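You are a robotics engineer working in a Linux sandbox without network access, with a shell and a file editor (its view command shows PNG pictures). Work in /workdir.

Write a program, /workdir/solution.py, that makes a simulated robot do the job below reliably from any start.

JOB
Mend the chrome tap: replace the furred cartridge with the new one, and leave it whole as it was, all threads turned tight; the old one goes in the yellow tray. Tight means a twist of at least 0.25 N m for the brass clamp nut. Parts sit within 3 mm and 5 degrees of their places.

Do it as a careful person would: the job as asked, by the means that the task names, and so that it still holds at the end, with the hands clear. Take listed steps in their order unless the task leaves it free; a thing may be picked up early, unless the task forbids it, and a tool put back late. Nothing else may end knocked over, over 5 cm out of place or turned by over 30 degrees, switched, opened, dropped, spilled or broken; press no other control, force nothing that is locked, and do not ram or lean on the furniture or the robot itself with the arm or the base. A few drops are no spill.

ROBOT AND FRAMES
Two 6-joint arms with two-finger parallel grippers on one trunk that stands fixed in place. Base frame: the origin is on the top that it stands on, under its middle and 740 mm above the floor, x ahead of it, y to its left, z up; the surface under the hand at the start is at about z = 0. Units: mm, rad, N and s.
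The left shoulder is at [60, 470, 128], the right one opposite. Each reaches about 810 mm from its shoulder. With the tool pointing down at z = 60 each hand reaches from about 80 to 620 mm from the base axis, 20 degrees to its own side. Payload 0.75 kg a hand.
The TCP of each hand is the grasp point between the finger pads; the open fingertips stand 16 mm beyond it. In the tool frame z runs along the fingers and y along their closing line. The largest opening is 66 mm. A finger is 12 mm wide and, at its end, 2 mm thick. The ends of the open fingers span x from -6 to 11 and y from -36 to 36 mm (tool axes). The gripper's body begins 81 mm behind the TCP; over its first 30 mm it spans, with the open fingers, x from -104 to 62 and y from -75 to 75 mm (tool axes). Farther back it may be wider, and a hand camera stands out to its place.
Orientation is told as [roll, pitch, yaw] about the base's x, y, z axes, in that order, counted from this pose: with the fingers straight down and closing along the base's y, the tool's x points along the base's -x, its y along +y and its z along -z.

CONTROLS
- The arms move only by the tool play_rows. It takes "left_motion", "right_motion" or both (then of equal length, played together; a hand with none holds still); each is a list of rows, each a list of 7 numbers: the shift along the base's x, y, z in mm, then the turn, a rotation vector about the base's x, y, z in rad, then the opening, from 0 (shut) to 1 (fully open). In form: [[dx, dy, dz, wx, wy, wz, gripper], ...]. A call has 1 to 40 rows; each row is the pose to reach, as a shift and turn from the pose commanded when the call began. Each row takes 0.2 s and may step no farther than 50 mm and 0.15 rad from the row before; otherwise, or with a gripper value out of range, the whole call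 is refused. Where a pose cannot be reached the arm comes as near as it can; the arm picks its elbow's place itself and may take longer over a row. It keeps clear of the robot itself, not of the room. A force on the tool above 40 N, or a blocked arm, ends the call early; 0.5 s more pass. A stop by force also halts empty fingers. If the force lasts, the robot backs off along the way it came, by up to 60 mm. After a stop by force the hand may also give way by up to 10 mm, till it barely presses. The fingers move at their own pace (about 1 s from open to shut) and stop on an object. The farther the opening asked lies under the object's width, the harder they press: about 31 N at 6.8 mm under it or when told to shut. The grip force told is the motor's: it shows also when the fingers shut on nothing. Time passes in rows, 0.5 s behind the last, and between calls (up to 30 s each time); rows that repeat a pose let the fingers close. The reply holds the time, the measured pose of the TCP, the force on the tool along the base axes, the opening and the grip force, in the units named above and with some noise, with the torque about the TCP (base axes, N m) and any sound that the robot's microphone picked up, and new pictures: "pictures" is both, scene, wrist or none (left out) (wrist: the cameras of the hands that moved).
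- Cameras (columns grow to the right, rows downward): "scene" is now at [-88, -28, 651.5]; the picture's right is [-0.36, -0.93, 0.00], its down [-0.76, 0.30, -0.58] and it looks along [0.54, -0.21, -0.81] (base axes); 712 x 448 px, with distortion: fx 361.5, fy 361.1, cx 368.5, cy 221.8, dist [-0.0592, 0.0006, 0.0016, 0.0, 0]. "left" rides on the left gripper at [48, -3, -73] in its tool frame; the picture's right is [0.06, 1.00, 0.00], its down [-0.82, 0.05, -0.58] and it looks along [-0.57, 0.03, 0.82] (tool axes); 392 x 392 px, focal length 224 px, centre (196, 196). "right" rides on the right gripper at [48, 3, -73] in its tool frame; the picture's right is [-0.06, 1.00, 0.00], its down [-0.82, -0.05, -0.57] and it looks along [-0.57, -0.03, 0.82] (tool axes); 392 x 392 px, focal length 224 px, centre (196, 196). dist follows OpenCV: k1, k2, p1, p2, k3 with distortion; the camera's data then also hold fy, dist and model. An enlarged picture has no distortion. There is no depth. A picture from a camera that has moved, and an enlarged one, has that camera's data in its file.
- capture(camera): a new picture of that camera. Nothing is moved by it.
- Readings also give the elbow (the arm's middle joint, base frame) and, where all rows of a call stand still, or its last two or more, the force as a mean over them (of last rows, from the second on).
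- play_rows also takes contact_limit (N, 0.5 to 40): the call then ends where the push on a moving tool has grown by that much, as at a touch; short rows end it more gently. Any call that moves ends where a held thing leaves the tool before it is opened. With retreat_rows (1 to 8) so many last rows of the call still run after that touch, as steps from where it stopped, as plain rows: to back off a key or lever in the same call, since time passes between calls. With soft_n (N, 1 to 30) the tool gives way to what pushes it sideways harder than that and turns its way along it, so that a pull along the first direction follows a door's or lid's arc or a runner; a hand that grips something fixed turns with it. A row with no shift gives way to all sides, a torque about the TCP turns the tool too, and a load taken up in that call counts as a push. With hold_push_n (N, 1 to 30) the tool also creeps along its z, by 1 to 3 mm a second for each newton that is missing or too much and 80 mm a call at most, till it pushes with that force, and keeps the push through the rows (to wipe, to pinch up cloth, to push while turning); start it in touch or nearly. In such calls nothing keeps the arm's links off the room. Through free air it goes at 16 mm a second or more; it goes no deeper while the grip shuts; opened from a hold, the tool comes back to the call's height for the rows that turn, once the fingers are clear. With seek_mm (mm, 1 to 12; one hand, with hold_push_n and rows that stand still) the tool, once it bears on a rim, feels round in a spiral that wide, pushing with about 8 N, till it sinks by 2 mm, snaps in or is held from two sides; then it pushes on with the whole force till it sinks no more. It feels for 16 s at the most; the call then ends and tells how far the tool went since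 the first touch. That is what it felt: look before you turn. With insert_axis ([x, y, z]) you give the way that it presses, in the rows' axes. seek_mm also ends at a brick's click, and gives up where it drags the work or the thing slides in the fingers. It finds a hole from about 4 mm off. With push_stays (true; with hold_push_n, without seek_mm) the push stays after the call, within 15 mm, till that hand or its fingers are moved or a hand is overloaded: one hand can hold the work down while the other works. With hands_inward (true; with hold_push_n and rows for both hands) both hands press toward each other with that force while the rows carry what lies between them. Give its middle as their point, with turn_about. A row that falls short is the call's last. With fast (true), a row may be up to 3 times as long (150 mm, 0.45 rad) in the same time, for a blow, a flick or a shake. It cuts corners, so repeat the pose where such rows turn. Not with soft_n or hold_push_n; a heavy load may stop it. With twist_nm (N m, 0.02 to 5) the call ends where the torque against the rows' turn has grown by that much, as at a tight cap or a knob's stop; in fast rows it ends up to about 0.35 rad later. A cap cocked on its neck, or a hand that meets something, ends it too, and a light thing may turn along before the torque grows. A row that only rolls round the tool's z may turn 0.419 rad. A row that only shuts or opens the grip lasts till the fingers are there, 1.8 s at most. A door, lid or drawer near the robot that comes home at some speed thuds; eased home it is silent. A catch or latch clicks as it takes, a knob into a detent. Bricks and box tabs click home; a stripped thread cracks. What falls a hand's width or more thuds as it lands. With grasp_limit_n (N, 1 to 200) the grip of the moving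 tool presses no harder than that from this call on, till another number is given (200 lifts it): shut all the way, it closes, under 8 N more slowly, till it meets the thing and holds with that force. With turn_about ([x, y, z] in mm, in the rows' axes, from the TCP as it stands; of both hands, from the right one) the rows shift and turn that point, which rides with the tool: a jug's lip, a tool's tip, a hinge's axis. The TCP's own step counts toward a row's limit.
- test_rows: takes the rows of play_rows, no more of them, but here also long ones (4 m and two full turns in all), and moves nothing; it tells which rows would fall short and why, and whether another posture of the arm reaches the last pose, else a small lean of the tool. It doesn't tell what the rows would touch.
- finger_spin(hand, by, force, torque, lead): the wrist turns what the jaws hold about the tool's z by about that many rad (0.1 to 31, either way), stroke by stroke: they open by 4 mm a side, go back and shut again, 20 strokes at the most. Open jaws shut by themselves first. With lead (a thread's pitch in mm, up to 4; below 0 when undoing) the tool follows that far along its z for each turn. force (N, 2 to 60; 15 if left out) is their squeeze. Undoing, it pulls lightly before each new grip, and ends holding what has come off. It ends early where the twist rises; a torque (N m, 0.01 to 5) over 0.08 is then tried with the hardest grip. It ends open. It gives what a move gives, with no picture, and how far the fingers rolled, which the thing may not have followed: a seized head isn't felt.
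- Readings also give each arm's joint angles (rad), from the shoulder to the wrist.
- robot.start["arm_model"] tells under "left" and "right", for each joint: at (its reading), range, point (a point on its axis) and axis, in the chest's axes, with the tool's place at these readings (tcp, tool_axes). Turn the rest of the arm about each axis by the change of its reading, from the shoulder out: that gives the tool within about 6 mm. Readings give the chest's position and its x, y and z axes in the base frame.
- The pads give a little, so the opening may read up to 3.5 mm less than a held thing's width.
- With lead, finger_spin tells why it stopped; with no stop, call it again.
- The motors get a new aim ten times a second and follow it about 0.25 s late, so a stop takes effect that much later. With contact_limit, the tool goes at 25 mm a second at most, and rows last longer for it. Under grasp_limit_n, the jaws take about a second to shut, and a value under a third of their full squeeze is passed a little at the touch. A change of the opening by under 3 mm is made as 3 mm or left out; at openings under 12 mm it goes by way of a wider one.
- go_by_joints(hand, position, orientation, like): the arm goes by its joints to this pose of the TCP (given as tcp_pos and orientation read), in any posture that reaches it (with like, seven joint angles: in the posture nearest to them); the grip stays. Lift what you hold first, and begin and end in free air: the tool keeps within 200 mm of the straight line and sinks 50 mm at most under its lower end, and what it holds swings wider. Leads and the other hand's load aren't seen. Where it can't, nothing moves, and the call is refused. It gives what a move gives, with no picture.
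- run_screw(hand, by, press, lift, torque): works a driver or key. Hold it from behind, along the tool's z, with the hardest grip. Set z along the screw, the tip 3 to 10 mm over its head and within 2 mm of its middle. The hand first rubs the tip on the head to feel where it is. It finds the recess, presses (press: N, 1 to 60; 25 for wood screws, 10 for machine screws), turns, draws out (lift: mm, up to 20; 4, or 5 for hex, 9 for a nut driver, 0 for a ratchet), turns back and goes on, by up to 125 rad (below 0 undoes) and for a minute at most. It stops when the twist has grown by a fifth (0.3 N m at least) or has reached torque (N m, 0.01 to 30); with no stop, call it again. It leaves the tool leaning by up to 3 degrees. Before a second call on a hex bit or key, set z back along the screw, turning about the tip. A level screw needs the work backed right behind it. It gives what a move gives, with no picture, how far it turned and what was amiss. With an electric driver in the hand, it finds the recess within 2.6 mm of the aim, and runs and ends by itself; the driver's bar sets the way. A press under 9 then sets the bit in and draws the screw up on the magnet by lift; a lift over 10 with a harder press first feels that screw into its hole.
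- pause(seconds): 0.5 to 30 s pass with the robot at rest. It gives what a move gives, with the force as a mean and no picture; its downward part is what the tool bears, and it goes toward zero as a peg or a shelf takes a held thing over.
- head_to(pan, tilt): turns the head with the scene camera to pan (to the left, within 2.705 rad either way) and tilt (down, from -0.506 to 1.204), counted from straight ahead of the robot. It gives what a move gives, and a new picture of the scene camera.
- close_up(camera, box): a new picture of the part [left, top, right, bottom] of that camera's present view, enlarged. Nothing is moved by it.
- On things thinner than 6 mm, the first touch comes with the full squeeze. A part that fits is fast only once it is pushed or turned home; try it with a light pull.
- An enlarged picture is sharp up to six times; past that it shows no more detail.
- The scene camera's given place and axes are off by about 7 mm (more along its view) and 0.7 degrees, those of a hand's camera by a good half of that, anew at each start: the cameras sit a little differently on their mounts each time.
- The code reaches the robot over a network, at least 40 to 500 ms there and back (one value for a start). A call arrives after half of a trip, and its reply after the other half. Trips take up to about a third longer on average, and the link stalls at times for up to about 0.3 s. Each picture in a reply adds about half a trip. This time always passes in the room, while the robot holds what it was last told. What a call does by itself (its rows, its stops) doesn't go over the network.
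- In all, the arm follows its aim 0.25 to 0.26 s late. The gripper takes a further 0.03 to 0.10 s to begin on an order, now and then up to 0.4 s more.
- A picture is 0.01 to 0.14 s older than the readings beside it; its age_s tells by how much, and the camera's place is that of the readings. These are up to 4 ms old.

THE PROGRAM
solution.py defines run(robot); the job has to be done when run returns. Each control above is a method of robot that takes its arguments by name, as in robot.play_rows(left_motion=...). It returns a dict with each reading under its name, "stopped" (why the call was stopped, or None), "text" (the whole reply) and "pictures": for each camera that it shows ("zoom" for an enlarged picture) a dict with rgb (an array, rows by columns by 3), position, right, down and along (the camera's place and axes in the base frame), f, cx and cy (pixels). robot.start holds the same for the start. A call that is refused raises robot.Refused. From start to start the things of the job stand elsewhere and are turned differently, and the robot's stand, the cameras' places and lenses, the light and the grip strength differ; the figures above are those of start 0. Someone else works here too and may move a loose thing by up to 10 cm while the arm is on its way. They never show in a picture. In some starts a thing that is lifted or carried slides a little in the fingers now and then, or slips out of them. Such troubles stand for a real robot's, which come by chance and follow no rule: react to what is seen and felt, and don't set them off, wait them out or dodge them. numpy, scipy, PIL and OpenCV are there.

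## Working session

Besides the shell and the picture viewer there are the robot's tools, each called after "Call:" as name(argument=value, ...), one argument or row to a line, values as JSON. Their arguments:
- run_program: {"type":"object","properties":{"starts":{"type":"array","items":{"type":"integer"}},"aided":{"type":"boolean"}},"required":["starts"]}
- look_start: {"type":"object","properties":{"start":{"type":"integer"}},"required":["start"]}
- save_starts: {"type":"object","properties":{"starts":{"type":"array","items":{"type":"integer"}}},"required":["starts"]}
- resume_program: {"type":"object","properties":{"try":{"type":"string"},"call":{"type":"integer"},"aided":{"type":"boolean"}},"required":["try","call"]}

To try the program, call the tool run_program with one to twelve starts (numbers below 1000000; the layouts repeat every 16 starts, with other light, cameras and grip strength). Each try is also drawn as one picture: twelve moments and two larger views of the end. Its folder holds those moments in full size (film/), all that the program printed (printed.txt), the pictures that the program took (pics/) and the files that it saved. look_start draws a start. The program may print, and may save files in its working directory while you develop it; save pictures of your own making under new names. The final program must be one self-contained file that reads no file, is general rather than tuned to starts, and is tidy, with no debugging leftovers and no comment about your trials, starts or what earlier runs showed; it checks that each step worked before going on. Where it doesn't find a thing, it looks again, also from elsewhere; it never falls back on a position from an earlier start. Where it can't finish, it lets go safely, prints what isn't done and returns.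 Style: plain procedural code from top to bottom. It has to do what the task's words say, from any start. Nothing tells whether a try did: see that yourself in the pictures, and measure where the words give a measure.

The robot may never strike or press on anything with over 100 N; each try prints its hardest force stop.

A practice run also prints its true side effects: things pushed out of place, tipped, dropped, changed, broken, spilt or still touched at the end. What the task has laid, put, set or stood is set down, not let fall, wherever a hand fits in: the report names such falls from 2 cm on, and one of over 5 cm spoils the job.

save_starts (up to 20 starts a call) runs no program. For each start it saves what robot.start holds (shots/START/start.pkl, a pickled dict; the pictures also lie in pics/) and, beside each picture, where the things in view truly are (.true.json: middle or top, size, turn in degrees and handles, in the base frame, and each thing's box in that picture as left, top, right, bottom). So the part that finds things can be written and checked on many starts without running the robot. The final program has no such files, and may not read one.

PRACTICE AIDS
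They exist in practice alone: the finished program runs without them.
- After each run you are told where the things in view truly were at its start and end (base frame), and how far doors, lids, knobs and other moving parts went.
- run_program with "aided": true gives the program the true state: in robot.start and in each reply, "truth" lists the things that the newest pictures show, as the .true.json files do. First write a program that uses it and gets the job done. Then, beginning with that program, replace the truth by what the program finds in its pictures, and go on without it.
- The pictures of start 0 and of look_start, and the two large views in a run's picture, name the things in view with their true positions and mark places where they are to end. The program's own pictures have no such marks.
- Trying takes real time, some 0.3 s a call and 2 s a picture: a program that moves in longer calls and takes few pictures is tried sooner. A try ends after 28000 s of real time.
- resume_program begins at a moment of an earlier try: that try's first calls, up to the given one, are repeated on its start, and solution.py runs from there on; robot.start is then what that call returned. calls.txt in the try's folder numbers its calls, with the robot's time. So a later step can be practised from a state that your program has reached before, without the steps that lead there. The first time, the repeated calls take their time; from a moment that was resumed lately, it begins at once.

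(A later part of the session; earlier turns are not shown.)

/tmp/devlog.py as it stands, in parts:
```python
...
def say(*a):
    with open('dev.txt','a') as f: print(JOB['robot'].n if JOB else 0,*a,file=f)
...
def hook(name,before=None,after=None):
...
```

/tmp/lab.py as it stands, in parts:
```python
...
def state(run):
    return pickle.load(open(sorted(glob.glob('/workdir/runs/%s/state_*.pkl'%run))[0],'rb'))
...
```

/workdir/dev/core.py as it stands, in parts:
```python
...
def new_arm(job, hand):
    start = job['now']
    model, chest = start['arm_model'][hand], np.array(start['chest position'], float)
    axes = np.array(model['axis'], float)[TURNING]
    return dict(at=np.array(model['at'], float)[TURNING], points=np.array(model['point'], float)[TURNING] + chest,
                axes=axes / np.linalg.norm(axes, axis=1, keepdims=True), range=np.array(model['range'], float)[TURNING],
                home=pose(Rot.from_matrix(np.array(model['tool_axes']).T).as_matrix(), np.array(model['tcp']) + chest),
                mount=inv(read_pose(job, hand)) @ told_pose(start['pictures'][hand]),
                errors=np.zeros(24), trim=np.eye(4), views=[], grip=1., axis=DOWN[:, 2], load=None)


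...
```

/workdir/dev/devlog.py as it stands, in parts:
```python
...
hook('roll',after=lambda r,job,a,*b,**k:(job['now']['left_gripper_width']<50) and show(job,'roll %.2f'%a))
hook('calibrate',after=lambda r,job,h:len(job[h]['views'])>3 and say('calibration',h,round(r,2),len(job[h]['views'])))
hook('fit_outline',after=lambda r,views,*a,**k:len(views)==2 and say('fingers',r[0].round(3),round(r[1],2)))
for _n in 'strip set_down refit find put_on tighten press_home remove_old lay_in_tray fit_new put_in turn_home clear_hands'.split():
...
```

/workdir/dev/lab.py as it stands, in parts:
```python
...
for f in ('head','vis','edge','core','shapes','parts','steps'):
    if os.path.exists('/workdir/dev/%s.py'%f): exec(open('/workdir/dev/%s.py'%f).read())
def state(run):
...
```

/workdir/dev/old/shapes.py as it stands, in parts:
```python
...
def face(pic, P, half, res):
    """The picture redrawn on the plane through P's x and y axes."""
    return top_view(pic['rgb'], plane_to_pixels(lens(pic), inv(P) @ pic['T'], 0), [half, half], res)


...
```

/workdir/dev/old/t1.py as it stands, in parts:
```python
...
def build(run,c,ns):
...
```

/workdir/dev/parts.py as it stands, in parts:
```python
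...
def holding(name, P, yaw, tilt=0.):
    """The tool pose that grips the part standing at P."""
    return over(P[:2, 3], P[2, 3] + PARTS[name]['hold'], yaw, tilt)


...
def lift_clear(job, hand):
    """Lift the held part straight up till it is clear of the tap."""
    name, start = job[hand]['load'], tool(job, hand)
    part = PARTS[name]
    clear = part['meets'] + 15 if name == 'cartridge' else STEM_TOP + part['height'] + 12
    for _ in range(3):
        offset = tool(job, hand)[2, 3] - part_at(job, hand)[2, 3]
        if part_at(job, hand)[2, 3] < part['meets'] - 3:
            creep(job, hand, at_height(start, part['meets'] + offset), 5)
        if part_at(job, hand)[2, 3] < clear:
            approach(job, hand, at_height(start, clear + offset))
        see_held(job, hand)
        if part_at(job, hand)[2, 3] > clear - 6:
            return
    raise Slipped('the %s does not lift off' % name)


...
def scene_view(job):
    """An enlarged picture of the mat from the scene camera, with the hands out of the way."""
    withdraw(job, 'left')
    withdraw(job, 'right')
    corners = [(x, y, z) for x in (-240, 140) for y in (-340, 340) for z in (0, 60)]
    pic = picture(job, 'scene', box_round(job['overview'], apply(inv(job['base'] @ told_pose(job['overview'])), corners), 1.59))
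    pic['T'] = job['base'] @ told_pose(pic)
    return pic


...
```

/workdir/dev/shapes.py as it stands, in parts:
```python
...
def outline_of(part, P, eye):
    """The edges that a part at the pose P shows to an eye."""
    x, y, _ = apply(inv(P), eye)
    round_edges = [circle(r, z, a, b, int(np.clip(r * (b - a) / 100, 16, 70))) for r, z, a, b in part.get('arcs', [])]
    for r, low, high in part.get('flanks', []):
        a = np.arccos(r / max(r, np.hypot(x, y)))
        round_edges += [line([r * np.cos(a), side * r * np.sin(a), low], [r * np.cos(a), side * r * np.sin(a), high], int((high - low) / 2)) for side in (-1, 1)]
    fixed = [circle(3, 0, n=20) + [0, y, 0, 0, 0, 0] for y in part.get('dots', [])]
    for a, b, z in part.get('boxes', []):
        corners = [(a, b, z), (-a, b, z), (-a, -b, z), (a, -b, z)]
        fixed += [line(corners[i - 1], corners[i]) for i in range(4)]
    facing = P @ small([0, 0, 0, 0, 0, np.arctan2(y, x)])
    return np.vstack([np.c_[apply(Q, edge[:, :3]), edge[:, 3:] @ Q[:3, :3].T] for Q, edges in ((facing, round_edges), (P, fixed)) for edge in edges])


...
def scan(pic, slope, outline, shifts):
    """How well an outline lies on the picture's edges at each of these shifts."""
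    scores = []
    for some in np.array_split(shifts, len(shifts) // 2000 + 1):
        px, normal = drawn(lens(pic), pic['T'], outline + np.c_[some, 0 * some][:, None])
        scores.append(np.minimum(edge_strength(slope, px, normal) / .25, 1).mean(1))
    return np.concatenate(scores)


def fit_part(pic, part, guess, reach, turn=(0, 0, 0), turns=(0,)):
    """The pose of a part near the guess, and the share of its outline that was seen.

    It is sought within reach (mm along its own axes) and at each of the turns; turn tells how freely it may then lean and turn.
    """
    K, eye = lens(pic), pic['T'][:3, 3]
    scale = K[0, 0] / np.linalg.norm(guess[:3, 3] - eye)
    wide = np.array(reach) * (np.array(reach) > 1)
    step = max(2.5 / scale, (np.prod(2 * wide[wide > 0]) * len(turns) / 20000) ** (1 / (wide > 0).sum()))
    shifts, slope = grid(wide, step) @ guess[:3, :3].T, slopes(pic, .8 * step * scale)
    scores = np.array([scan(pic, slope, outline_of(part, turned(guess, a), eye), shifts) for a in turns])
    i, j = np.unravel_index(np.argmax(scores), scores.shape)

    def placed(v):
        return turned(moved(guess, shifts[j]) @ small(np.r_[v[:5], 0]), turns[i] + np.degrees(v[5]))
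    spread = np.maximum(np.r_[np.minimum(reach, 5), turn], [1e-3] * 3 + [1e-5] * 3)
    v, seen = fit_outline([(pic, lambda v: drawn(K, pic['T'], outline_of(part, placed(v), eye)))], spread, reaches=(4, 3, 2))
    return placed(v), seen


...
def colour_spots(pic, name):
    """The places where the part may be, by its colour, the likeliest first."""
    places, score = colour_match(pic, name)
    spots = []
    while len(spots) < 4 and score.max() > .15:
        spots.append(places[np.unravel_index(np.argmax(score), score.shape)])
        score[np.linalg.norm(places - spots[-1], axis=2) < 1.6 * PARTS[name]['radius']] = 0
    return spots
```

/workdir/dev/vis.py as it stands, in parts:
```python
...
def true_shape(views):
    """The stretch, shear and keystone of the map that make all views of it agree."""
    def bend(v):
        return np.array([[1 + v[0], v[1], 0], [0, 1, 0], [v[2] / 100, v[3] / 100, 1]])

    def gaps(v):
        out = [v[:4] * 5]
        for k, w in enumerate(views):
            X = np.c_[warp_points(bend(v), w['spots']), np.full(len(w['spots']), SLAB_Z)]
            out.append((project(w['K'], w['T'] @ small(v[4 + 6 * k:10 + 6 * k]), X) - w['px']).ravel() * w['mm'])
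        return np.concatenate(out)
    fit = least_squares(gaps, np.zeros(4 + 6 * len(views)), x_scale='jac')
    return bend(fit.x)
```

```bash
mkdir -p /workdir/dev/old/v46; cd /workdir/dev; cp head.py vis.py edge.py core.py shapes.py parts.py steps.py main.py old/v46/; cat > f1.py <<'E'
"""Mend the mixer tap: strip it, exchange the cartridge, and build it up again.

The left hand takes lever, shroud, nut and ring off and puts them back; the right hand exchanges the cartridges.
The arms' readings are several millimetres and degrees off, so each arm is first calibrated against the grain of the
granite slab under the tap. From then on places are told in the tap's frame: the origin is under the slab's middle,
x leads away from the robot, y to its left, and z is the base frame's. Poses are 4 x 4 matrices, lengths are in mm.
"""
import cv2
import numpy as np
from scipy.ndimage import map_coordinates
from scipy.optimize import least_squares
from scipy.spatial.transform import Rotation

# The workplace
MAT_Z, SLAB_Z, TRAY_Z = 9., 29., 39.
SLAB = np.array([65., 90.])  # half sizes of the slab
MAP = np.array([90., 115.])  # half sizes of the map that is made of it
RES = 2.                     # map pixels per mm
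STEM_TOP = 158.
THREAD_START = 137.5         # height of the nut's top where its thread takes
PITCH = 1.5
TIGHT = .4                   # twist for the nut, N m

# Each part is told from the middle of its top face.
#   arcs, flanks, dots, boxes: its edges; an arc is (radius, height, from, to), in degrees from the side that faces the
#       camera, a flank (radius, bottom, top), a box (half length, half width, height)
#   tint: its red and blue against its green, as logarithms, beyond the mat's
#   hold, slant, width: the height of the pads on it, the fingers' tilt, and what the gripper then reads
#   meets, guided, seat: the heights of its top where it first may touch the tap, where the tap guides it, and at home
#   slack: how far above its seat it may stay before it is pressed or turned home
PARTS = dict(
    lever=dict(arcs=[(22.2, 0, -60, 60), (24.25, -2, 0, 360)], dots=[-6.13, 6.13], radius=24, height=26, tint=(.17, 0),
               hold=-3, slant=10, width=46.7, meets=184, guided=174, seat=165, slack=5),
    shroud=dict(arcs=[(25.25, 0, 0, 360), (9.8, 0, 0, 360)], radius=25, height=38, tint=(.17, 0),
                hold=-14, slant=8, width=48.7, meets=171, guided=142, seat=139, slack=6),
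    nut=dict(arcs=[(21.25, 0, 0, 360), (9.6, 0, 0, 360)], radius=21, height=27, tint=(.37, -.57),
             hold=-5, slant=8, width=40.3, meets=162, guided=139, seat=133, slack=7),
    ring=dict(arcs=[(16.15, 0, 0, 360), (16.15, -9, -65, 65), (9.6, -1, -70, 70), (9.5, -8, 130, 230)],
              radius=16, height=9, tint=(1.1, -.17),
              hold=8, slant=5, width=30., meets=160, guided=147, seat=129, slack=3),
    cartridge=dict(arcs=[(12.5, -23.3, -100, 100), (12.5, -61, -70, 70), (9, -23.3, -70, 70), (9, -.7, -100, 100)],
                   flanks=[(12.5, -61, -23.3), (9, -23.3, -1)], radius=14, height=65.5, tint=(-.55, .65),
                   hold=-3, slant=28, width=16.5, meets=179, guided=168, seat=143.5, slack=9),
    stem=dict(arcs=[(12.5, -23.3, -90, 90), (9, -23.3, -70, 70), (9, -.7, -110, 110)], boxes=[(4.2, 4.2, 13.8)]),
    tray=dict(boxes=[(45, 55, 0), (40, 50, 0)], radius=48, height=30, tint=(.45, -1.)))

# The robot
DOWN = np.diag([-1., 1., -1.])                       # the tool's axes with the fingers straight down
TURNING = [0, 1, 3, 4, 5, 6]                         # the readings that belong to real joints
FRICTION = np.array([1.5, 12, 7, 4, 5, 3]) / 1000    # how far each joint trails its aim, rad
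GIVE = np.array([5, 6.5, 6.5, 30, 19, 30]) / 1000    # how far each joint yields, rad per N m
STRAIGHTEST = .6                                     # the elbow is kept bent at least this far
PADS = 4.                                            # the pads' middle along the tool's x
VIEW = [49, 0, 343, 294]                             # the useful part of a hand camera's picture

# Where the hands go
YAW = -35.                                           # of the left hand at the tap, degrees
BESIDE = (-30, 110)                                  # the left hand's way between tap and mat leads over here
PLACES = [(-95, 235), (0, 235), (-50, 150), (35, 145), (75, 230), (-135, 140)]  # for the parts taken off
AWAY = dict(left=np.array([-30., 40., 30.]), right=np.array([-25., -40., 20.]))  # the slope on which a hand leaves the tap
LOOKOUTS = [None, (-20, 190), (-130, 190)]           # the scene camera, then a hand's own over its side of the mat
STATIONS = dict(                                     # place, yaw and tilt of the tool for the calibration pictures
    left=[([-30, 90, 205], -70, 0), ([-10, 75, 200], -125, 0), ([-60, 40, 205], -25, 0), ([-70, 30, 205], 25, 0),
          ([-20, 30, 210], -50, 12), ([-50, 150, 200], -70, 15), ([-10, 150, 110], -90, 5), ([-90, 140, 100], -50, 10)],
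    right=[([-60, -110, 200], 60, 0), ([-30, -115, 190], 120, 0), ([-110, -70, 205], 5, 0), ([-50, -120, 200], 65, 15),
           ([-60, -150, 150], 70, 5), ([-120, -110, 140], 40, 0)])


class Trouble(Exception):
    """The job cannot go on."""


class Slipped(Trouble):
    """A part is not where it should be, and the step can be begun anew."""


# ---------------------------------------------------------------- poses

def pose(R, p):
    T = np.eye(4)
    T[:3, :3], T[:3, 3] = R, p
    return T


def inv(T):
    return pose(T[:3, :3].T, -T[:3, :3].T @ T[:3, 3])


def apply(T, points):
    return np.asarray(points, float) @ T[:3, :3].T + T[:3, 3]


def rotation(vector):
    return cv2.Rodrigues(np.asarray(vector, float))[0]


def small(v):
    """The pose given by a shift and a rotation vector."""
    return pose(Rotation.from_rotvec(v[3:]).as_matrix(), v[:3])


def gap(A, B):
    """The shift and rotation vector that lead from the pose B to the pose A."""
    return np.r_[A[:3, 3] - B[:3, 3], Rotation.from_matrix(A[:3, :3] @ B[:3, :3].T).as_rotvec()]


def moved(T, shift):
    return pose(T[:3, :3], T[:3, 3] + shift)


def at_height(T, z):
    return moved(T, [0, 0, z - T[2, 3]])


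def turned(T, degrees):
    """T turned about its own z axis."""
    return T @ small([0, 0, 0, 0, 0, np.radians(degrees)])


def heading(T):
    """The turn of a tool or part about the vertical, in degrees."""
    return np.degrees(np.arctan2(-T[0, 1], T[1, 1]))


def upright(xy, z, turn=0.):
    return pose(rotation([0, 0, np.radians(turn)]), [xy[0], xy[1], z])


def aimed(p, yaw, tilt=0.):
    """The tool pose at p, turned by yaw about the vertical, the fingers swung forward by tilt (degrees)."""
    return pose(rotation([0, 0, np.radians(yaw)]) @ rotation([0, -np.radians(tilt), 0]) @ DOWN, p)


def over(xy, z, yaw, tilt=0.):
    """The tool pose that has the middle of the pads over xy."""
    return aimed([xy[0], xy[1], z], yaw, tilt) @ pose(np.eye(3), [-PADS, 0, 0])


def holding(name, P, yaw, tilt=None):
    """The tool pose that grips the part standing at P."""
    return over(P[:2, 3], P[2, 3] + PARTS[name]['hold'], yaw, PARTS[name]['slant'] if tilt is None else tilt)


def rest_pose(hand):
    return aimed([-130, 230, 220], -45) if hand == 'left' else aimed([-130, -330, 230], 30)


# ---------------------------------------------------------------- cameras

def told_pose(pic):
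    """The camera's pose in the base frame, as the robot tells it."""
    return pose(Rotation.from_matrix(np.array([pic['right'], pic['down'], pic['along']]).T).as_matrix(), pic['position'])


def lens(pic):
    return np.array([[pic['f'], 0, pic['cx'] - .5], [0, pic.get('fy', pic['f']), pic['cy'] - .5], [0, 0, 1.]])


def project(K, T, points):
    c = apply(inv(T), points) @ K.T
    return c[..., :2] / np.maximum(c[..., 2:], 1e-6)


def project_distorted(pic, points):
    """The pixels of points in the camera's own frame, with the distortion of its lens."""
    distortion = np.array(pic.get('dist', np.zeros(5)), float)
    return cv2.projectPoints(np.reshape(points, (-1, 3)), np.zeros(3), np.zeros(3), lens(pic), distortion)[0][:, 0]


def box_round(job, points):
    """The box in the scene camera's view, of that view's shape, that holds these points."""
    pic = job['overview']
    px = project_distorted(pic, apply(inv(job['base'] @ told_pose(pic)), points))
    size = np.array(pic['rgb'].shape[1::-1], float)
    half = size / 2 * min(1, (np.ptp(px, axis=0) / size).max())
    middle = np.clip((px.min(0) + px.max(0)) / 2, half, size - half)
    return np.r_[middle - half, middle + half]


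def plane_to_pixels(K, T, z):
    """The homography from the level plane at z to the picture of a camera at T."""
    W = inv(T)
    return K @ np.c_[W[:3, 0], W[:3, 1], W[:3, 2] * z + W[:3, 3]]


def warp_points(H, xy):
    q = np.c_[xy, np.ones(len(xy))] @ H.T
    return q[:, :2] / q[:, 2:]


def top_view(img, H, half, res):
    """A picture redrawn on a plane: columns run along x, rows along y, both from -half."""
    A = np.array([[1 / res, 0, -half[0]], [0, 1 / res, -half[1]], [0, 0, 1]])
    size = tuple(int(2 * h * res) + 1 for h in half)
    return cv2.warpPerspective(img.astype(np.float32), H @ A, size, flags=cv2.INTER_LINEAR | cv2.WARP_INVERSE_MAP)


def sample(img, px):
    flat = px.reshape(-1, px.shape[-2], 2).astype(np.float32)
    return cv2.remap(img, flat[..., 0], flat[..., 1], cv2.INTER_LINEAR).reshape(px.shape[:-1] + img.shape[2:])


# ---------------------------------------------------------------- the slab as a landmark

def find_slab(pic):
    """The slab's middle and turn in the base frame, told from the teal mat that it stands on; None if that is not seen."""
    res, middle, half = .5, np.array([330., 0.]), np.array([330., 480.])
    x, y = np.meshgrid(*[np.arange(-h, h + 1e-6, 1 / res) + m for h, m in zip(half, middle)])
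    px = project_distorted(pic, apply(inv(told_pose(pic)), np.stack([x, y, np.full_like(x, MAT_Z)], -1)))
    top = cv2.GaussianBlur(sample(pic['rgb'].astype(np.float32), px.reshape(x.shape + (2,))), (0, 0), 1)
    green = np.log((top[..., 1] + 3) / (top[..., 0] + 3))
    green = (green - np.median(green[top[..., 1] > 30])) * (top[..., 1] > .8 * top[..., 2]) * (top[..., 1] > 15)
    for share in (.7, .6, .8, .5):
        teal = (green > share * cv2.blur(green, (120, 70)).max()).astype(np.uint8)
        teal = cv2.morphologyEx(teal, cv2.MORPH_OPEN, np.ones((3, 3), np.uint8))
        for contour in cv2.findContours(teal, cv2.RETR_EXTERNAL, cv2.CHAIN_APPROX_NONE)[0]:
            centre, size, angle = cv2.minAreaRect(contour)
            if abs(max(size) / res - 588) < 30 and abs(min(size) / res - 318) < 25:
                turn = np.radians((angle + 45) % 90 - 45)
                return np.array(centre) / res - half + middle + rotation([0, 0, turn])[:2, :2] @ [40, 0], turn
    return None


def square_up(img, H):
    """H shifted, turned and scaled till the slab's side edges and far edge lie where they belong, and what is left over."""
    probes = [((x, SLAB[1] * side), (0, side), 9) for x in (-18, 0, 18) for side in (-1, 1)]
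    probes += [((SLAB[0], y), (1, 0), 6) for y in (-50, 50)]
    for reach in (22, 5, 3):
        top = top_view(img, H, MAP, RES)
        core = top[int((MAP[1] - 60) * RES):int((MAP[1] + 60) * RES), int((MAP[0] - 35) * RES):int((MAP[0] + 35) * RES)]
        teal = top[..., 1] - np.median(core[..., 1] / (core[..., 0] + 1)) * top[..., 0]
        across = np.arange(-reach - 4, reach + 4.01, .25)
        rows, gaps = [], []
        for middle, normal, half in probes:
            middle, normal = np.array(middle, float), np.array(normal, float)
            along = np.linspace(-half, half, 25)[:, None] * [-normal[1], normal[0]]
            px = (middle + across[:, None, None] * normal + along + MAP) * RES
            profile = map_coordinates(teal, [px[..., 1], px[..., 0]], order=1, mode='nearest').mean(1)
            step = np.convolve(profile, np.r_[np.ones(8), -np.ones(8)], 'same')
            step[:16] = step[-16:] = 0
            i = int(np.argmax(step))
            low, high = profile[i - 10:i - 5].mean(), profile[i + 5:i + 10].mean()
            gaps.append(across[i + 5] - .125 - .25 * np.clip((profile[i - 5:i + 5] - low) / (high - low + 1e-6), 0, 1).sum())
            rows.append([normal[0], normal[1], middle @ normal, normal[1] * middle[0] - normal[0] * middle[1]])
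        fit = least_squares(lambda v: np.array(rows) @ v - gaps, np.zeros(4), loss='soft_l1', f_scale=.5)
        x, y, a, b = fit.x
        H = H @ np.array([[1 + a, -b, x], [b, 1 + a, y], [0, 0, 1]])
    return H, fit.fun


def grain(gray, res):
    root = np.sqrt(np.maximum(gray, 0) + 4)
    return cv2.GaussianBlur(root, (0, 0), .7 * res) - cv2.GaussianBlur(root, (0, 0), 4 * res)


def make_map(img, H):
    """The slab's grain from above, and the spots on it that are matched."""
    fine = grain(top_view(img.mean(2), H, MAP, RES), RES)
    spots = np.array([(x, y) for x in np.arange(-56, 57, 7.) for y in np.arange(-80, 81, 7.27)])
    return dict(rgb=img, H=H, fine=fine, coarse=fine[::2, ::2].copy(), spots=np.round(spots))


def match(slab, gray, K, T, res, size, reach, least):
    """Spots of the map and where the picture shows them on the slab's plane, if the camera is at T."""
    H, known = plane_to_pixels(K, T, SLAB_Z), slab['fine' if res == RES else 'coarse']
    scale = np.linalg.norm(T[:3, 3] - [0, 0, SLAB_Z]) / K[0, 0] * res
    if scale < .8:
        gray = cv2.GaussianBlur(gray, (0, 0), .45 / scale)
    shown = grain(top_view(gray, H, MAP + reach, res), res)
    h, r = int(size * res), int(reach * res)
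    spots, seen = [], []
    for xy in slab['spots'][::1 if reach < 8 else 2]:
        if (np.abs(xy) + size > SLAB).any():
            continue
        u, v = ((xy + MAP) * res).astype(int)
        patch = known[v - h:v + h + 1, u - h:u + h + 1]
        score = cv2.matchTemplate(shown[v - h:v + h + 2 * r + 1, u - h:u + h + 2 * r + 1], patch, cv2.TM_CCOEFF_NORMED)
        _, best, _, (i, j) = cv2.minMaxLoc(score)
        if best < least or not (0 < i < 2 * r and 0 < j < 2 * r):
            continue
        beside = (score[j, i - 1], score[j, i + 1]), (score[j - 1, i], score[j + 1, i])
        between = [.5 * (a - b) / (a + b - 2 * best - 1e-9) for a, b in beside]
        spots.append(xy)
        seen.append(xy + (np.array([i, j]) + between - r) / res)
    return np.array(spots).reshape(-1, 2), np.array(seen).reshape(-1, 2), H


def locate(slab, pic, guess, wide=True):
    """A camera's true pose T from the slab's grain, its uncertainty in degrees and the matches; None if too few."""
    gray, K, T = pic['rgb'].astype(np.float32).mean(2), lens(pic), guess
    rounds = [(1, 11, 45, .5, 3.), (1, 9, 10, .6, 1.2), (2, 7, 3, .75, .6), (2, 7, 2, .8, .4)]
    for res, size, reach, least, tolerance in rounds[0 if wide else 1:]:
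        spots, seen, H = match(slab, gray, K, T, res, size, reach, least)
        if len(spots) < 6:
            return None
        _, agree = cv2.estimateAffine2D(spots, seen, ransacReprojThreshold=tolerance, maxIters=3000)
        if agree is None or agree.sum() < 6:
            return None
        agree = agree.ravel() > 0 if reach > 2 else np.ones(len(agree), bool)
        spots, px = spots[agree], warp_points(H, seen[agree])
        points, mm = np.c_[spots, np.full(len(spots), SLAB_Z)], np.linalg.norm(T[:3, 3] - [0, 0, SLAB_Z]) / K[0, 0]
        prior = np.repeat([.01, 2.], 3) * tolerance / 3
        fit = least_squares(lambda v: np.r_[(project(K, T @ small(v), points) - px).ravel() * mm, v * prior], np.zeros(6),
                            loss='soft_l1', f_scale=tolerance / 4, x_scale=[100] * 3 + [1] * 3)
        T = T @ small(fit.x)
    misses = fit.fun[:-6].reshape(-1, 2)
    good = np.hypot(*misses.T) < .45
    if good.sum() < 12:
        return None
    covariance = np.linalg.inv(fit.jac.T @ fit.jac) * np.mean(misses[good] ** 2) * 4
    return dict(T=T, K=K, spots=spots[good], px=px[good], mm=mm, sigma=np.degrees(np.sqrt(np.trace(covariance[3:, 3:]))))


def true_shape(views):
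    """The stretch, shear and keystone of the map that make all views of it agree."""
    def bend(v):
        return np.array([[1 + v[0], v[1], 0], [0, 1, 0], [v[2] / 100, v[3] / 100, 1]])

    def gaps(v):
        out = [v[:4] * 5]
        for view, change in zip(views, v[4:].reshape(-1, 6)):
            points = np.c_[warp_points(bend(v), view['spots']), np.full(len(view['spots']), SLAB_Z)]
            out.append((project(view['K'], view['T'] @ small(change), points) - view['px']).ravel() * view['mm'])
        return np.concatenate(out)
    return bend(least_squares(gaps, np.zeros(4 + 6 * len(views)), x_scale='jac').x)


# ---------------------------------------------------------------- outlines and colours
# An outline is an array whose rows hold a point of an edge and the edge's direction there.

def line(a, b, n=12):
    a, b = np.array(a, float), np.array(b, float)
    return np.c_[a + np.linspace(.08, .92, n)[:, None] * (b - a), np.tile((b - a) / np.linalg.norm(b - a), (n, 1))]


def circle(r, z, start=0, end=360, n=60):
    a = np.radians(np.linspace(start, end, n, endpoint=False))
    return np.c_[r * np.cos(a), r * np.sin(a), np.full(n, z), -np.sin(a), np.cos(a), np.zeros(n)]


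def finger_outline(width):
    """The edges of the fingertips at this opening, in the tool's frame."""
    edges = []
    for side in (-1, 1):
        mirror = np.array([1, side, 1.])
        front, back = np.array([4.8, width / 2, 16]), np.array([-4.8, width / 2 - .1, 16])
        ends = (front, back), (front + [0, 2, 0], front + [3.52, 8.41, -16]), (back, back + [-6.19, 1.67, -16])
        edges += [line(a * mirror, b * mirror) for a, b in ends]
    return np.vstack(edges) + [4.05, 0, -.8, 0, 0, 0]


def outline_of(part, P, eye):
    """The edges that a part at the pose P shows to an eye."""
    x, y, _ = apply(inv(P), eye)
    facing = [circle(r, z, a, b, int(np.clip(r * (b - a) / 100, 16, 70))) for r, z, a, b in part.get('arcs', [])]
    for r, low, high in part.get('flanks', []):
        a = np.arccos(r / max(r, np.hypot(x, y)))
        for foot in r * np.array([[np.cos(a), -np.sin(a)], [np.cos(a), np.sin(a)]]):
            facing.append(line(np.r_[foot, low], np.r_[foot, high], int((high - low) / 2)))
    fixed = [circle(3, 0, n=20) + [0, offset, 0, 0, 0, 0] for offset in part.get('dots', [])]
    for a, b, z in part.get('boxes', []):
        corners = [(a, b, z), (-a, b, z), (-a, -b, z), (a, -b, z)]
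        fixed += [line(corners[i - 1], corners[i]) for i in range(4)]
    groups = (turned(P, np.degrees(np.arctan2(y, x))), facing), (P, fixed)
    return np.vstack([np.c_[apply(Q, edge[:, :3]), edge[:, 3:] @ Q[:3, :3].T] for Q, edges in groups for edge in edges])


def drawn(K, T, outline):
    """The pixels of an outline and their normals, for a camera at T."""
    px = project(K, T, outline[..., :3])
    along = project(K, T, outline[..., :3] + .05 * outline[..., 3:]) - px
    return px, along[..., ::-1] * [1, -1] / (np.linalg.norm(along, axis=-1, keepdims=True) + 1e-12)


def slopes(pic, blur):
    root = cv2.GaussianBlur(np.sqrt(pic['rgb'].astype(np.float32) + 4), (0, 0), blur)
    return cv2.Sobel(root, cv2.CV_32F, 1, 0, scale=.125 * blur), cv2.Sobel(root, cv2.CV_32F, 0, 1, scale=.125 * blur)


def edge_strength(slope, px, normal):
    """How strongly the colour changes at these pixels across, and not along, the expected edge; 1 is a clear edge."""
    gx, gy = sample(slope[0], px), sample(slope[1], px)
    nx, ny = normal[..., :1], normal[..., 1:]
    return 4 * np.maximum(np.linalg.norm(gx * nx + gy * ny, axis=-1) - np.linalg.norm(gy * nx - gx * ny, axis=-1), 0)


def fit_outline(views, spread, tries=(), reaches=(8, 5, 3, 2)):
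    """The numbers v that lay outlines on the pictures' edges, and the share of the outlines that was seen.

    Each view is a picture and a function of v that gives pixels and normals. The best of the tries is refined;
    spread tells how far from zero each number is expected.
    """
    spread, v = np.array(spread, float), np.zeros(len(spread))
    if len(tries):
        coarse = [(slopes(pic, 2.), draw) for pic, draw in views]
        scores = [np.mean([np.minimum(edge_strength(slope, *draw(t)), 1).mean() for slope, draw in coarse]) for t in tries]
        v = np.array(tries[int(np.argmax(scores))], float)
    fine = [(slopes(pic, 1.2), draw) for pic, draw in views]
    for reach in reaches:
        across, marks = np.arange(-reach, reach + .01, .25), []
        for slope, draw in fine:
            px, normal = draw(v)
            strength = edge_strength(slope, px[:, None] + across[:, None] * normal[:, None], normal[:, None])
            i = np.argmax(strength * (1 - .5 * (across / reach) ** 2), 1)
            weight = np.clip(strength[np.arange(len(i)), i] / .4, 0, 1) * (np.abs(across[i]) < reach)
            marks.append((draw, px + across[i, None] * normal, normal, weight))

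        def gaps(u):
            return np.concatenate([((draw(u * spread)[0] - at) * n).sum(1) * w for draw, at, n, w in marks] + [.3 * u])
        fit = least_squares(gaps, v / spread, loss='cauchy', f_scale=max(.6, reach / 4), diff_step=1e-4, x_scale=1.)
        v = fit.x * spread
    weight = np.concatenate([mark[3] for mark in marks])
    return v, np.mean((np.abs(fit.fun[:len(weight)]) < 1.2 * weight) & (weight > .4))


def grid(reach, step):
    axes = [np.arange(-np.ceil(r / step), np.ceil(r / step) + 1) * step for r in reach]
    return np.stack(np.meshgrid(*axes), -1).reshape(-1, len(reach))


def scan(pic, slope, outline, shifts):
    """How well an outline lies on the picture's edges at each of these shifts."""
    scores = []
    for some in np.array_split(shifts, len(shifts) // 2000 + 1):
        px, normal = drawn(lens(pic), pic['T'], outline + np.c_[some, 0 * some][:, None])
        scores.append(np.minimum(edge_strength(slope, px, normal), 1).mean(1))
    return np.concatenate(scores)


def fit_part(pic, part, guess, reach, freedom=(0, 0, 0), turns=(0,)):
    """The pose of a part near the guess, and the share of its outline that was seen.

    It is sought within reach along its own axes and at each of the turns (degrees);
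    freedom tells how far it may then lean and turn (rad).
    """
    K, eye = lens(pic), pic['T'][:3, 3]
    scale = K[0, 0] / np.linalg.norm(guess[:3, 3] - eye)
    wide = np.array(reach) * (np.array(reach) > 1)
    step = max(2.5 / scale, (np.prod(2 * wide[wide > 0]) * len(turns) / 20000) ** (1 / (wide > 0).sum()))
    shifts, slope = grid(wide, step) @ guess[:3, :3].T, slopes(pic, .8 * step * scale)
    scores = np.array([scan(pic, slope, outline_of(part, turned(guess, turn), eye), shifts) for turn in turns])
    i, j = np.unravel_index(np.argmax(scores), scores.shape)

    def placed(v):
        return turned(moved(guess, shifts[j]) @ small(np.r_[v[:5], 0]), turns[i] + np.degrees(v[5]))
    spread = np.maximum(np.r_[np.minimum(reach, 5), freedom], [1e-3] * 3 + [1e-5] * 3)
    v, seen = fit_outline([(pic, lambda v: drawn(K, pic['T'], outline_of(part, placed(v), eye)))], spread, reaches=(4, 3, 2))
    return placed(v), seen


def colours_at(pic, P, points):
    return sample(cv2.blur(pic['rgb'].astype(np.float32), (5, 5)), project(lens(pic), pic['T'], apply(P, points)))


def colour_match(pic, name):
    """Places on and round the mat, and how well a patch of the part's colour and size shows at each."""
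    part, middle, half = PARTS[name], np.array([-40., 0.]), np.array([230., 380.])
    z = MAT_Z + (25 if name == 'cartridge' else part['height'])
    top = top_view(pic['rgb'], plane_to_pixels(lens(pic), moved(pic['T'], np.r_[-middle, 0]), z), half, .5)
    colour, shown = np.log((top[..., ::2] + 8) / (top[..., 1:2] + 8)), top.max(2) > 0
    y, x = np.mgrid[:len(top), :top.shape[1]] * 2 - half[::-1, None, None]
    on_mat = colour[shown & (np.abs(x) < 150) & (np.abs(y) < 280)]
    mat = np.median(on_mat[on_mat[:, 0] <= np.median(on_mat[:, 0])], 0) if len(on_mat) else 0
    like = shown * np.clip(1.3 - 1.7 * np.linalg.norm(colour - mat - part['tint'], axis=2) / np.linalg.norm(part['tint']), 0, 1)
    r = np.hypot(*np.mgrid[-32:33, -32:33]) * 2 - part['radius']
    inside, outside = r < 0, (r > 5) & (r < 15)
    score = cv2.filter2D(like.astype(np.float32), -1, inside / inside.sum() - outside / outside.sum())
    return np.stack([x, y], -1) + middle, score


def colour_spots(pic, name):
    """The places where the part may be, by its colour, the likeliest first."""
    places, score = colour_match(pic, name)
    spots = []
    while len(spots) < 4 and score.max() > .15:
        spots.append(places[np.unravel_index(np.argmax(score), score.shape)])
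        score[np.linalg.norm(places - spots[-1], axis=2) < 1.6 * PARTS[name]['radius']] = 0
    return spots


E
cat > f2.py <<'E'
# ---------------------------------------------------------------- the arms and their errors
# All that is known is kept in the dict job: the newest readings (now), the sounds heard, the base frame's pose in the
# tap's frame (base), the slab's map, the tap's axis, the places of the loose parts, and a dict for each arm.

def act(job, control, **arguments):
    reply = getattr(job['robot'], control)(**arguments)
    if 'left_tcp_pos' in reply:
        job['now'] = reply
    job['heard'] += ' '.join(text for text in reply['text'].split('\n') if text.startswith('heard'))
    return reply


def picture(job, camera, box=None):
    if box is None:
        return act(job, 'capture', camera=camera)['pictures'][camera]
    return act(job, 'close_up', camera=camera, box=[int(round(b)) for b in box])['pictures']['zoom']


def read_pose(job, hand):
    """The tool's pose in the base frame, as the robot tells it."""
    now = job['now']
    return pose(Rotation.from_euler('xyz', now[hand + '_orientation']).as_matrix() @ DOWN, now[hand + '_tcp_pos'])


def opening(job, hand):
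    return job['now'][hand + '_gripper_width']


def new_arm(job, hand):
    """An arm's geometry and state: mount is its camera's pose on the tool, axis the tool's z as last commanded."""
    start = job['now']
    model, chest = start['arm_model'][hand], np.array(start['chest position'], float)
    at, points, axes, limits = (np.array(model[key], float)[TURNING] for key in ('at', 'point', 'axis', 'range'))
    return dict(at=at, points=points + chest, axes=axes / np.linalg.norm(axes, axis=1, keepdims=True), range=limits,
                home=pose(Rotation.from_matrix(np.array(model['tool_axes']).T).as_matrix(), np.array(model['tcp']) + chest),
                mount=inv(read_pose(job, hand)) @ told_pose(start['pictures'][hand]),
                errors=np.zeros(24), trim=np.eye(4), views=[], grip=1., axis=DOWN[:, 2], load=None)


def chain(arm, q):
    """The tool's pose in the base frame and the Jacobian, for a faultless arm at the joint angles q."""
    T, axes, points = np.eye(4), [], []
    for angle, axis, point in zip(q - arm['at'], arm['axes'], arm['points']):
        axes.append(T[:3, :3] @ axis)
        points.append(apply(T, point))
        R = rotation(axis * angle)
        T = T @ pose(R, point - R @ point)
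    T = T @ arm['home']
    return T, np.r_[np.cross(axes, T[:3, 3] - points).T, np.transpose(axes)]


def joints(job, hand):
    """The joint readings, made to agree with the finer reading of the tool's pose."""
    q, weight = np.array(job['now'][hand + '_joint angles'], float)[TURNING], np.repeat([1., 200.], 3)
    T, J = chain(job[hand], q)
    J = J * weight[:, None]
    return q + np.linalg.solve(J.T @ J + 3000 * np.eye(6), J.T @ (gap(read_pose(job, hand), T) * weight))


def bent_tool(job, arm, q, errors):
    """The tool in the tap's frame, given the joints' offsets and sag and the errors of foot and flange."""
    T, J = chain(arm, q)
    load = -(J[:3] + np.cross(J[3:].T, -110 * T[:3, 2]).T)[2] / 500
    bent = chain(arm, q + errors[:6] + errors[6:12] * load)[0]
    return small(errors[12:18]) @ job['base'] @ bent @ small(np.r_[errors[18:21], 0, 0, 0])


def tool_at(job, hand, q):
    return job[hand]['trim'] @ bent_tool(job, job[hand], q, job[hand]['errors'])


def tool(job, hand):
    """The tool's true pose."""
    return tool_at(job, hand, joints(job, hand))


def calibrate(job, hand):
    """Fit the arm's errors, and its camera's turn about the fingertips, to the pictures of the slab."""
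    arm, tips = job[hand], pose(np.eye(3), [0, 0, 16])
    spread = np.r_[[.05] * 6, .001, .03, .05, .03, .03, .001, 8, 8, 8, .006, .006, .02, .3, .3, .7, .007, .007, .007]

    def camera(errors):
        return tips @ small(np.r_[0, 0, 0, errors[21:]]) @ inv(tips) @ arm['finger_mount']

    def gaps(u):
        misses = [gap(bent_tool(job, arm, view['q'], u * spread) @ camera(u * spread), view['T']) / max(1, view['sigma'] / .15)
                  for view in arm['views']]
        return np.r_[np.ravel(misses / np.repeat([.4, .0017], 3)), u]
    errors = spread * least_squares(gaps, arm['errors'] / spread, loss='soft_l1', f_scale=2., max_nfev=12).x
    arm.update(errors=errors, trim=np.eye(4), mount=camera(errors))


def joints_for(job, hand, goal, q=None):
    """Joint angles that bring the true tool to the goal, and what is left over in mm; far out the tool leans."""
    arm, weight = job[hand], np.repeat([1., 45.], 3)
    q = joints(job, hand) if q is None else q
    for _ in range(30):
        miss, J = gap(goal, tool_at(job, hand, q)) * weight, chain(arm, q)[1] * weight[:, None]
        step = np.linalg.solve(J.T @ J + 2 * np.eye(6), J.T @ miss)
        if q[2] + step[2] < STRAIGHTEST:
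            others, bend = J * (np.arange(6) != 2), STRAIGHTEST - q[2]
            step = np.linalg.solve(others.T @ others + 2 * np.eye(6), others.T @ (miss - J[:, 2] * bend))
            step[2] = bend
        q = np.clip(q + step / max(1, np.abs(step).max() / .4), *arm['range'].T)
        if np.abs(step).max() < 1e-4:
            break
    return q, np.linalg.norm(miss)


def lag(job, hand, q):
    """How far friction holds each joint behind its aim, as the motors' torques tell."""
    T, J = chain(job[hand], q)
    at_wrist = J[:3] + np.cross(J[3:].T, -199.7 * T[:3, 2]).T
    return -GIVE * (at_wrist.T @ job['now'][hand + '_contact_force'] / 1000 + J[3:].T @ job['now'][hand + '_wrist_torque'])


def bearing(job, hand, xy):
    """The direction from the hand's shoulder to a place, in degrees."""
    x, y = np.array(xy) - apply(job['base'], job[hand]['points'][0])[:2]
    return np.degrees(np.arctan2(y, x))


# ---------------------------------------------------------------- moves

def play(job, hand, rows, fingers=None, **options):
    arm = job[hand]
    if fingers is not None:
        arm['grip'] = float(fingers)
    reply = act(job, 'play_rows', **{hand + '_motion': [[float(x) for x in row] + [arm['grip']] for row in rows]}, **options)
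    reset = 'the measured one' in reply['text']
    arm['axis'] = read_pose(job, hand)[:3, 2] if reset else rotation(rows[-1][3:]) @ arm['axis']
    return reply


def grip(job, hand, fingers):
    """Set the fingers, from 0 (shut) to 1 (open), and give the width that they come to."""
    if fingers:
        job[hand]['load'] = None
    play(job, hand, [np.zeros(6)], fingers)
    return opening(job, hand)


def ramp(change, pace):
    n = max(1, int(np.ceil(max(np.linalg.norm(change[:3]) / min(pace, 30), np.linalg.norm(change[3:]) / min(.095, pace / 180)))))
    return [change * (i + 1) / n for i in range(n)]


def rows_to(job, hand, goal, pace):
    """Rows that take the true tool straight to the goal, each joint's aim leading by what its friction takes."""
    arm, start, q = job[hand], tool(job, hand), joints(job, hand)
    behind = np.clip(lag(job, hand, q), -FRICTION, FRICTION)
    rows, moving, stirred = [np.zeros(6)], np.zeros(6), np.zeros(6)
    for step in ramp(gap(goal, start), pace):
        on_way, last = pose(rotation(step[3:]) @ start[:3, :3], start[:3, 3] + step[:3]), q
        q, short = joints_for(job, hand, on_way, last)
        if short > 15:
            raise Trouble('the %s hand cannot reach %s' % (hand, on_way[:3, 3].round()))
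        moving = np.clip(moving + (q - last) / .04, -1, 1)
        stirred = np.maximum(stirred, np.abs(moving))
        row, excess = gap(chain(arm, q + FRICTION * moving - stirred * behind)[0], read_pose(job, hand)), np.inf
        while excess > 1:
            stride = row - rows[-1]
            excess = max(np.linalg.norm(stride[:3]) / 48, np.linalg.norm(stride[3:]) / .135, 1)
            rows.append(rows[-1] + stride / excess)
    return rows[1:]


def row_for(job, hand, change):
    """The row that moves the true tool by a small shift and turn."""
    arm, here = job[hand], tool(job, hand)
    q = joints_for(job, hand, pose(rotation(change[3:]) @ here[:3, :3], here[:3, 3] + change[:3]))[0]
    return gap(chain(arm, q)[0], chain(arm, joints(job, hand))[0])


def go(job, hand, goal, pace=25., fingers=None):
    """Move the tool to the goal, at about pace mm a row; a move that a lost load cuts short is left at that."""
    for _ in range(3):
        reply = play(job, hand, rows_to(job, hand, goal, pace), fingers)
        if np.linalg.norm(gap(goal, tool(job, hand))[:3]) < 30 or 'left the tool' in reply['text']:
            return
        if 'force' in (reply['stopped'] or ''):
            break
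    raise Trouble('the %s hand does not get to %s' % (hand, goal[:3, 3].round()))


def settle(job, hand, goal, within=1.5):
    """Correct the tool's pose till it is at the goal."""
    for _ in range(4):
        miss = gap(goal, tool(job, hand))
        if np.linalg.norm(miss[:2]) < within and abs(miss[2]) < 1.7 * within and np.linalg.norm(miss[3:]) < .025:
            return
        go(job, hand, goal)


def approach(job, hand, goal, leg=14.):
    """Go straight up or down to the goal in short legs, righting the course after each."""
    for _ in range(3 + int(abs(tool(job, hand)[2, 3] - goal[2, 3]) / leg)):
        rest = tool(job, hand)[2, 3] - goal[2, 3]
        if abs(rest) < 4:
            return
        go(job, hand, moved(goal, [0, 0, rest * (1 - 1 / np.ceil(abs(rest) / leg))]), 7)


def creep(job, hand, goal, step=2.5):
    """Go straight up or down to the goal in small steps, righting the course at each; false if something is in the way."""
    way, least, idle = np.sign(gap(goal, tool(job, hand))[2]), np.inf, 0
    while True:
        miss = gap(goal, tool(job, hand))
        rest, resisted = way * miss[2], -way * job['now'][hand + '_contact_force'][2] > 8.5 + way
        least, idle = (rest, 0) if rest < least - 1 else (least, idle + 1)
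        if rest < (4 if resisted else 1) or idle > (1 if resisted else 7):
            return rest < 4
        stride = min(step, rest + 1.5) * np.clip(1.8 - 2 * np.hypot(*miss[:2]) / step, .4, 1)
        change = np.r_[.7 * np.clip(miss[:2], -3, 3), way * stride, np.clip(.4 * miss[3:], -.02, .02)]
        play(job, hand, [row_for(job, hand, change)])


def push_down(job, hand, force, rows=10, **options):
    down = row_for(job, hand, np.array([0, 0, -10., 0, 0, 0]))[:3]
    play(job, hand, [np.zeros(6)] * rows, hold_push_n=force, insert_axis=(down / np.linalg.norm(down)).tolist(), **options)


def roll(job, angle, pitch=0., pace=.4, **options):
    """Roll the left hand anticlockwise about its own axis, or the held part's, along a thread; gives why it stopped."""
    up, n = -job['left']['axis'], int(np.ceil(abs(angle) / pace))
    if job['left']['grip'] == 0:
        options['turn_about'] = (PADS * read_pose(job, 'left')[:3, 0]).tolist()
    rows = [np.r_[up * pitch / (2 * np.pi), up] * angle * (i + 1) / n for i in range(max(n, 1))]
    return play(job, 'left', rows, **options)['stopped'] or ''


def wind_to(job, angle):
    """Roll the open left hand till its last joint reads angle; a wobble on the way shows where that joint's axis lies."""
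    arm, whole = job['left'], angle - joints(job, 'left')[5]
    legs = int(np.ceil(abs(whole) / 3.2))
    for _ in range(legs):
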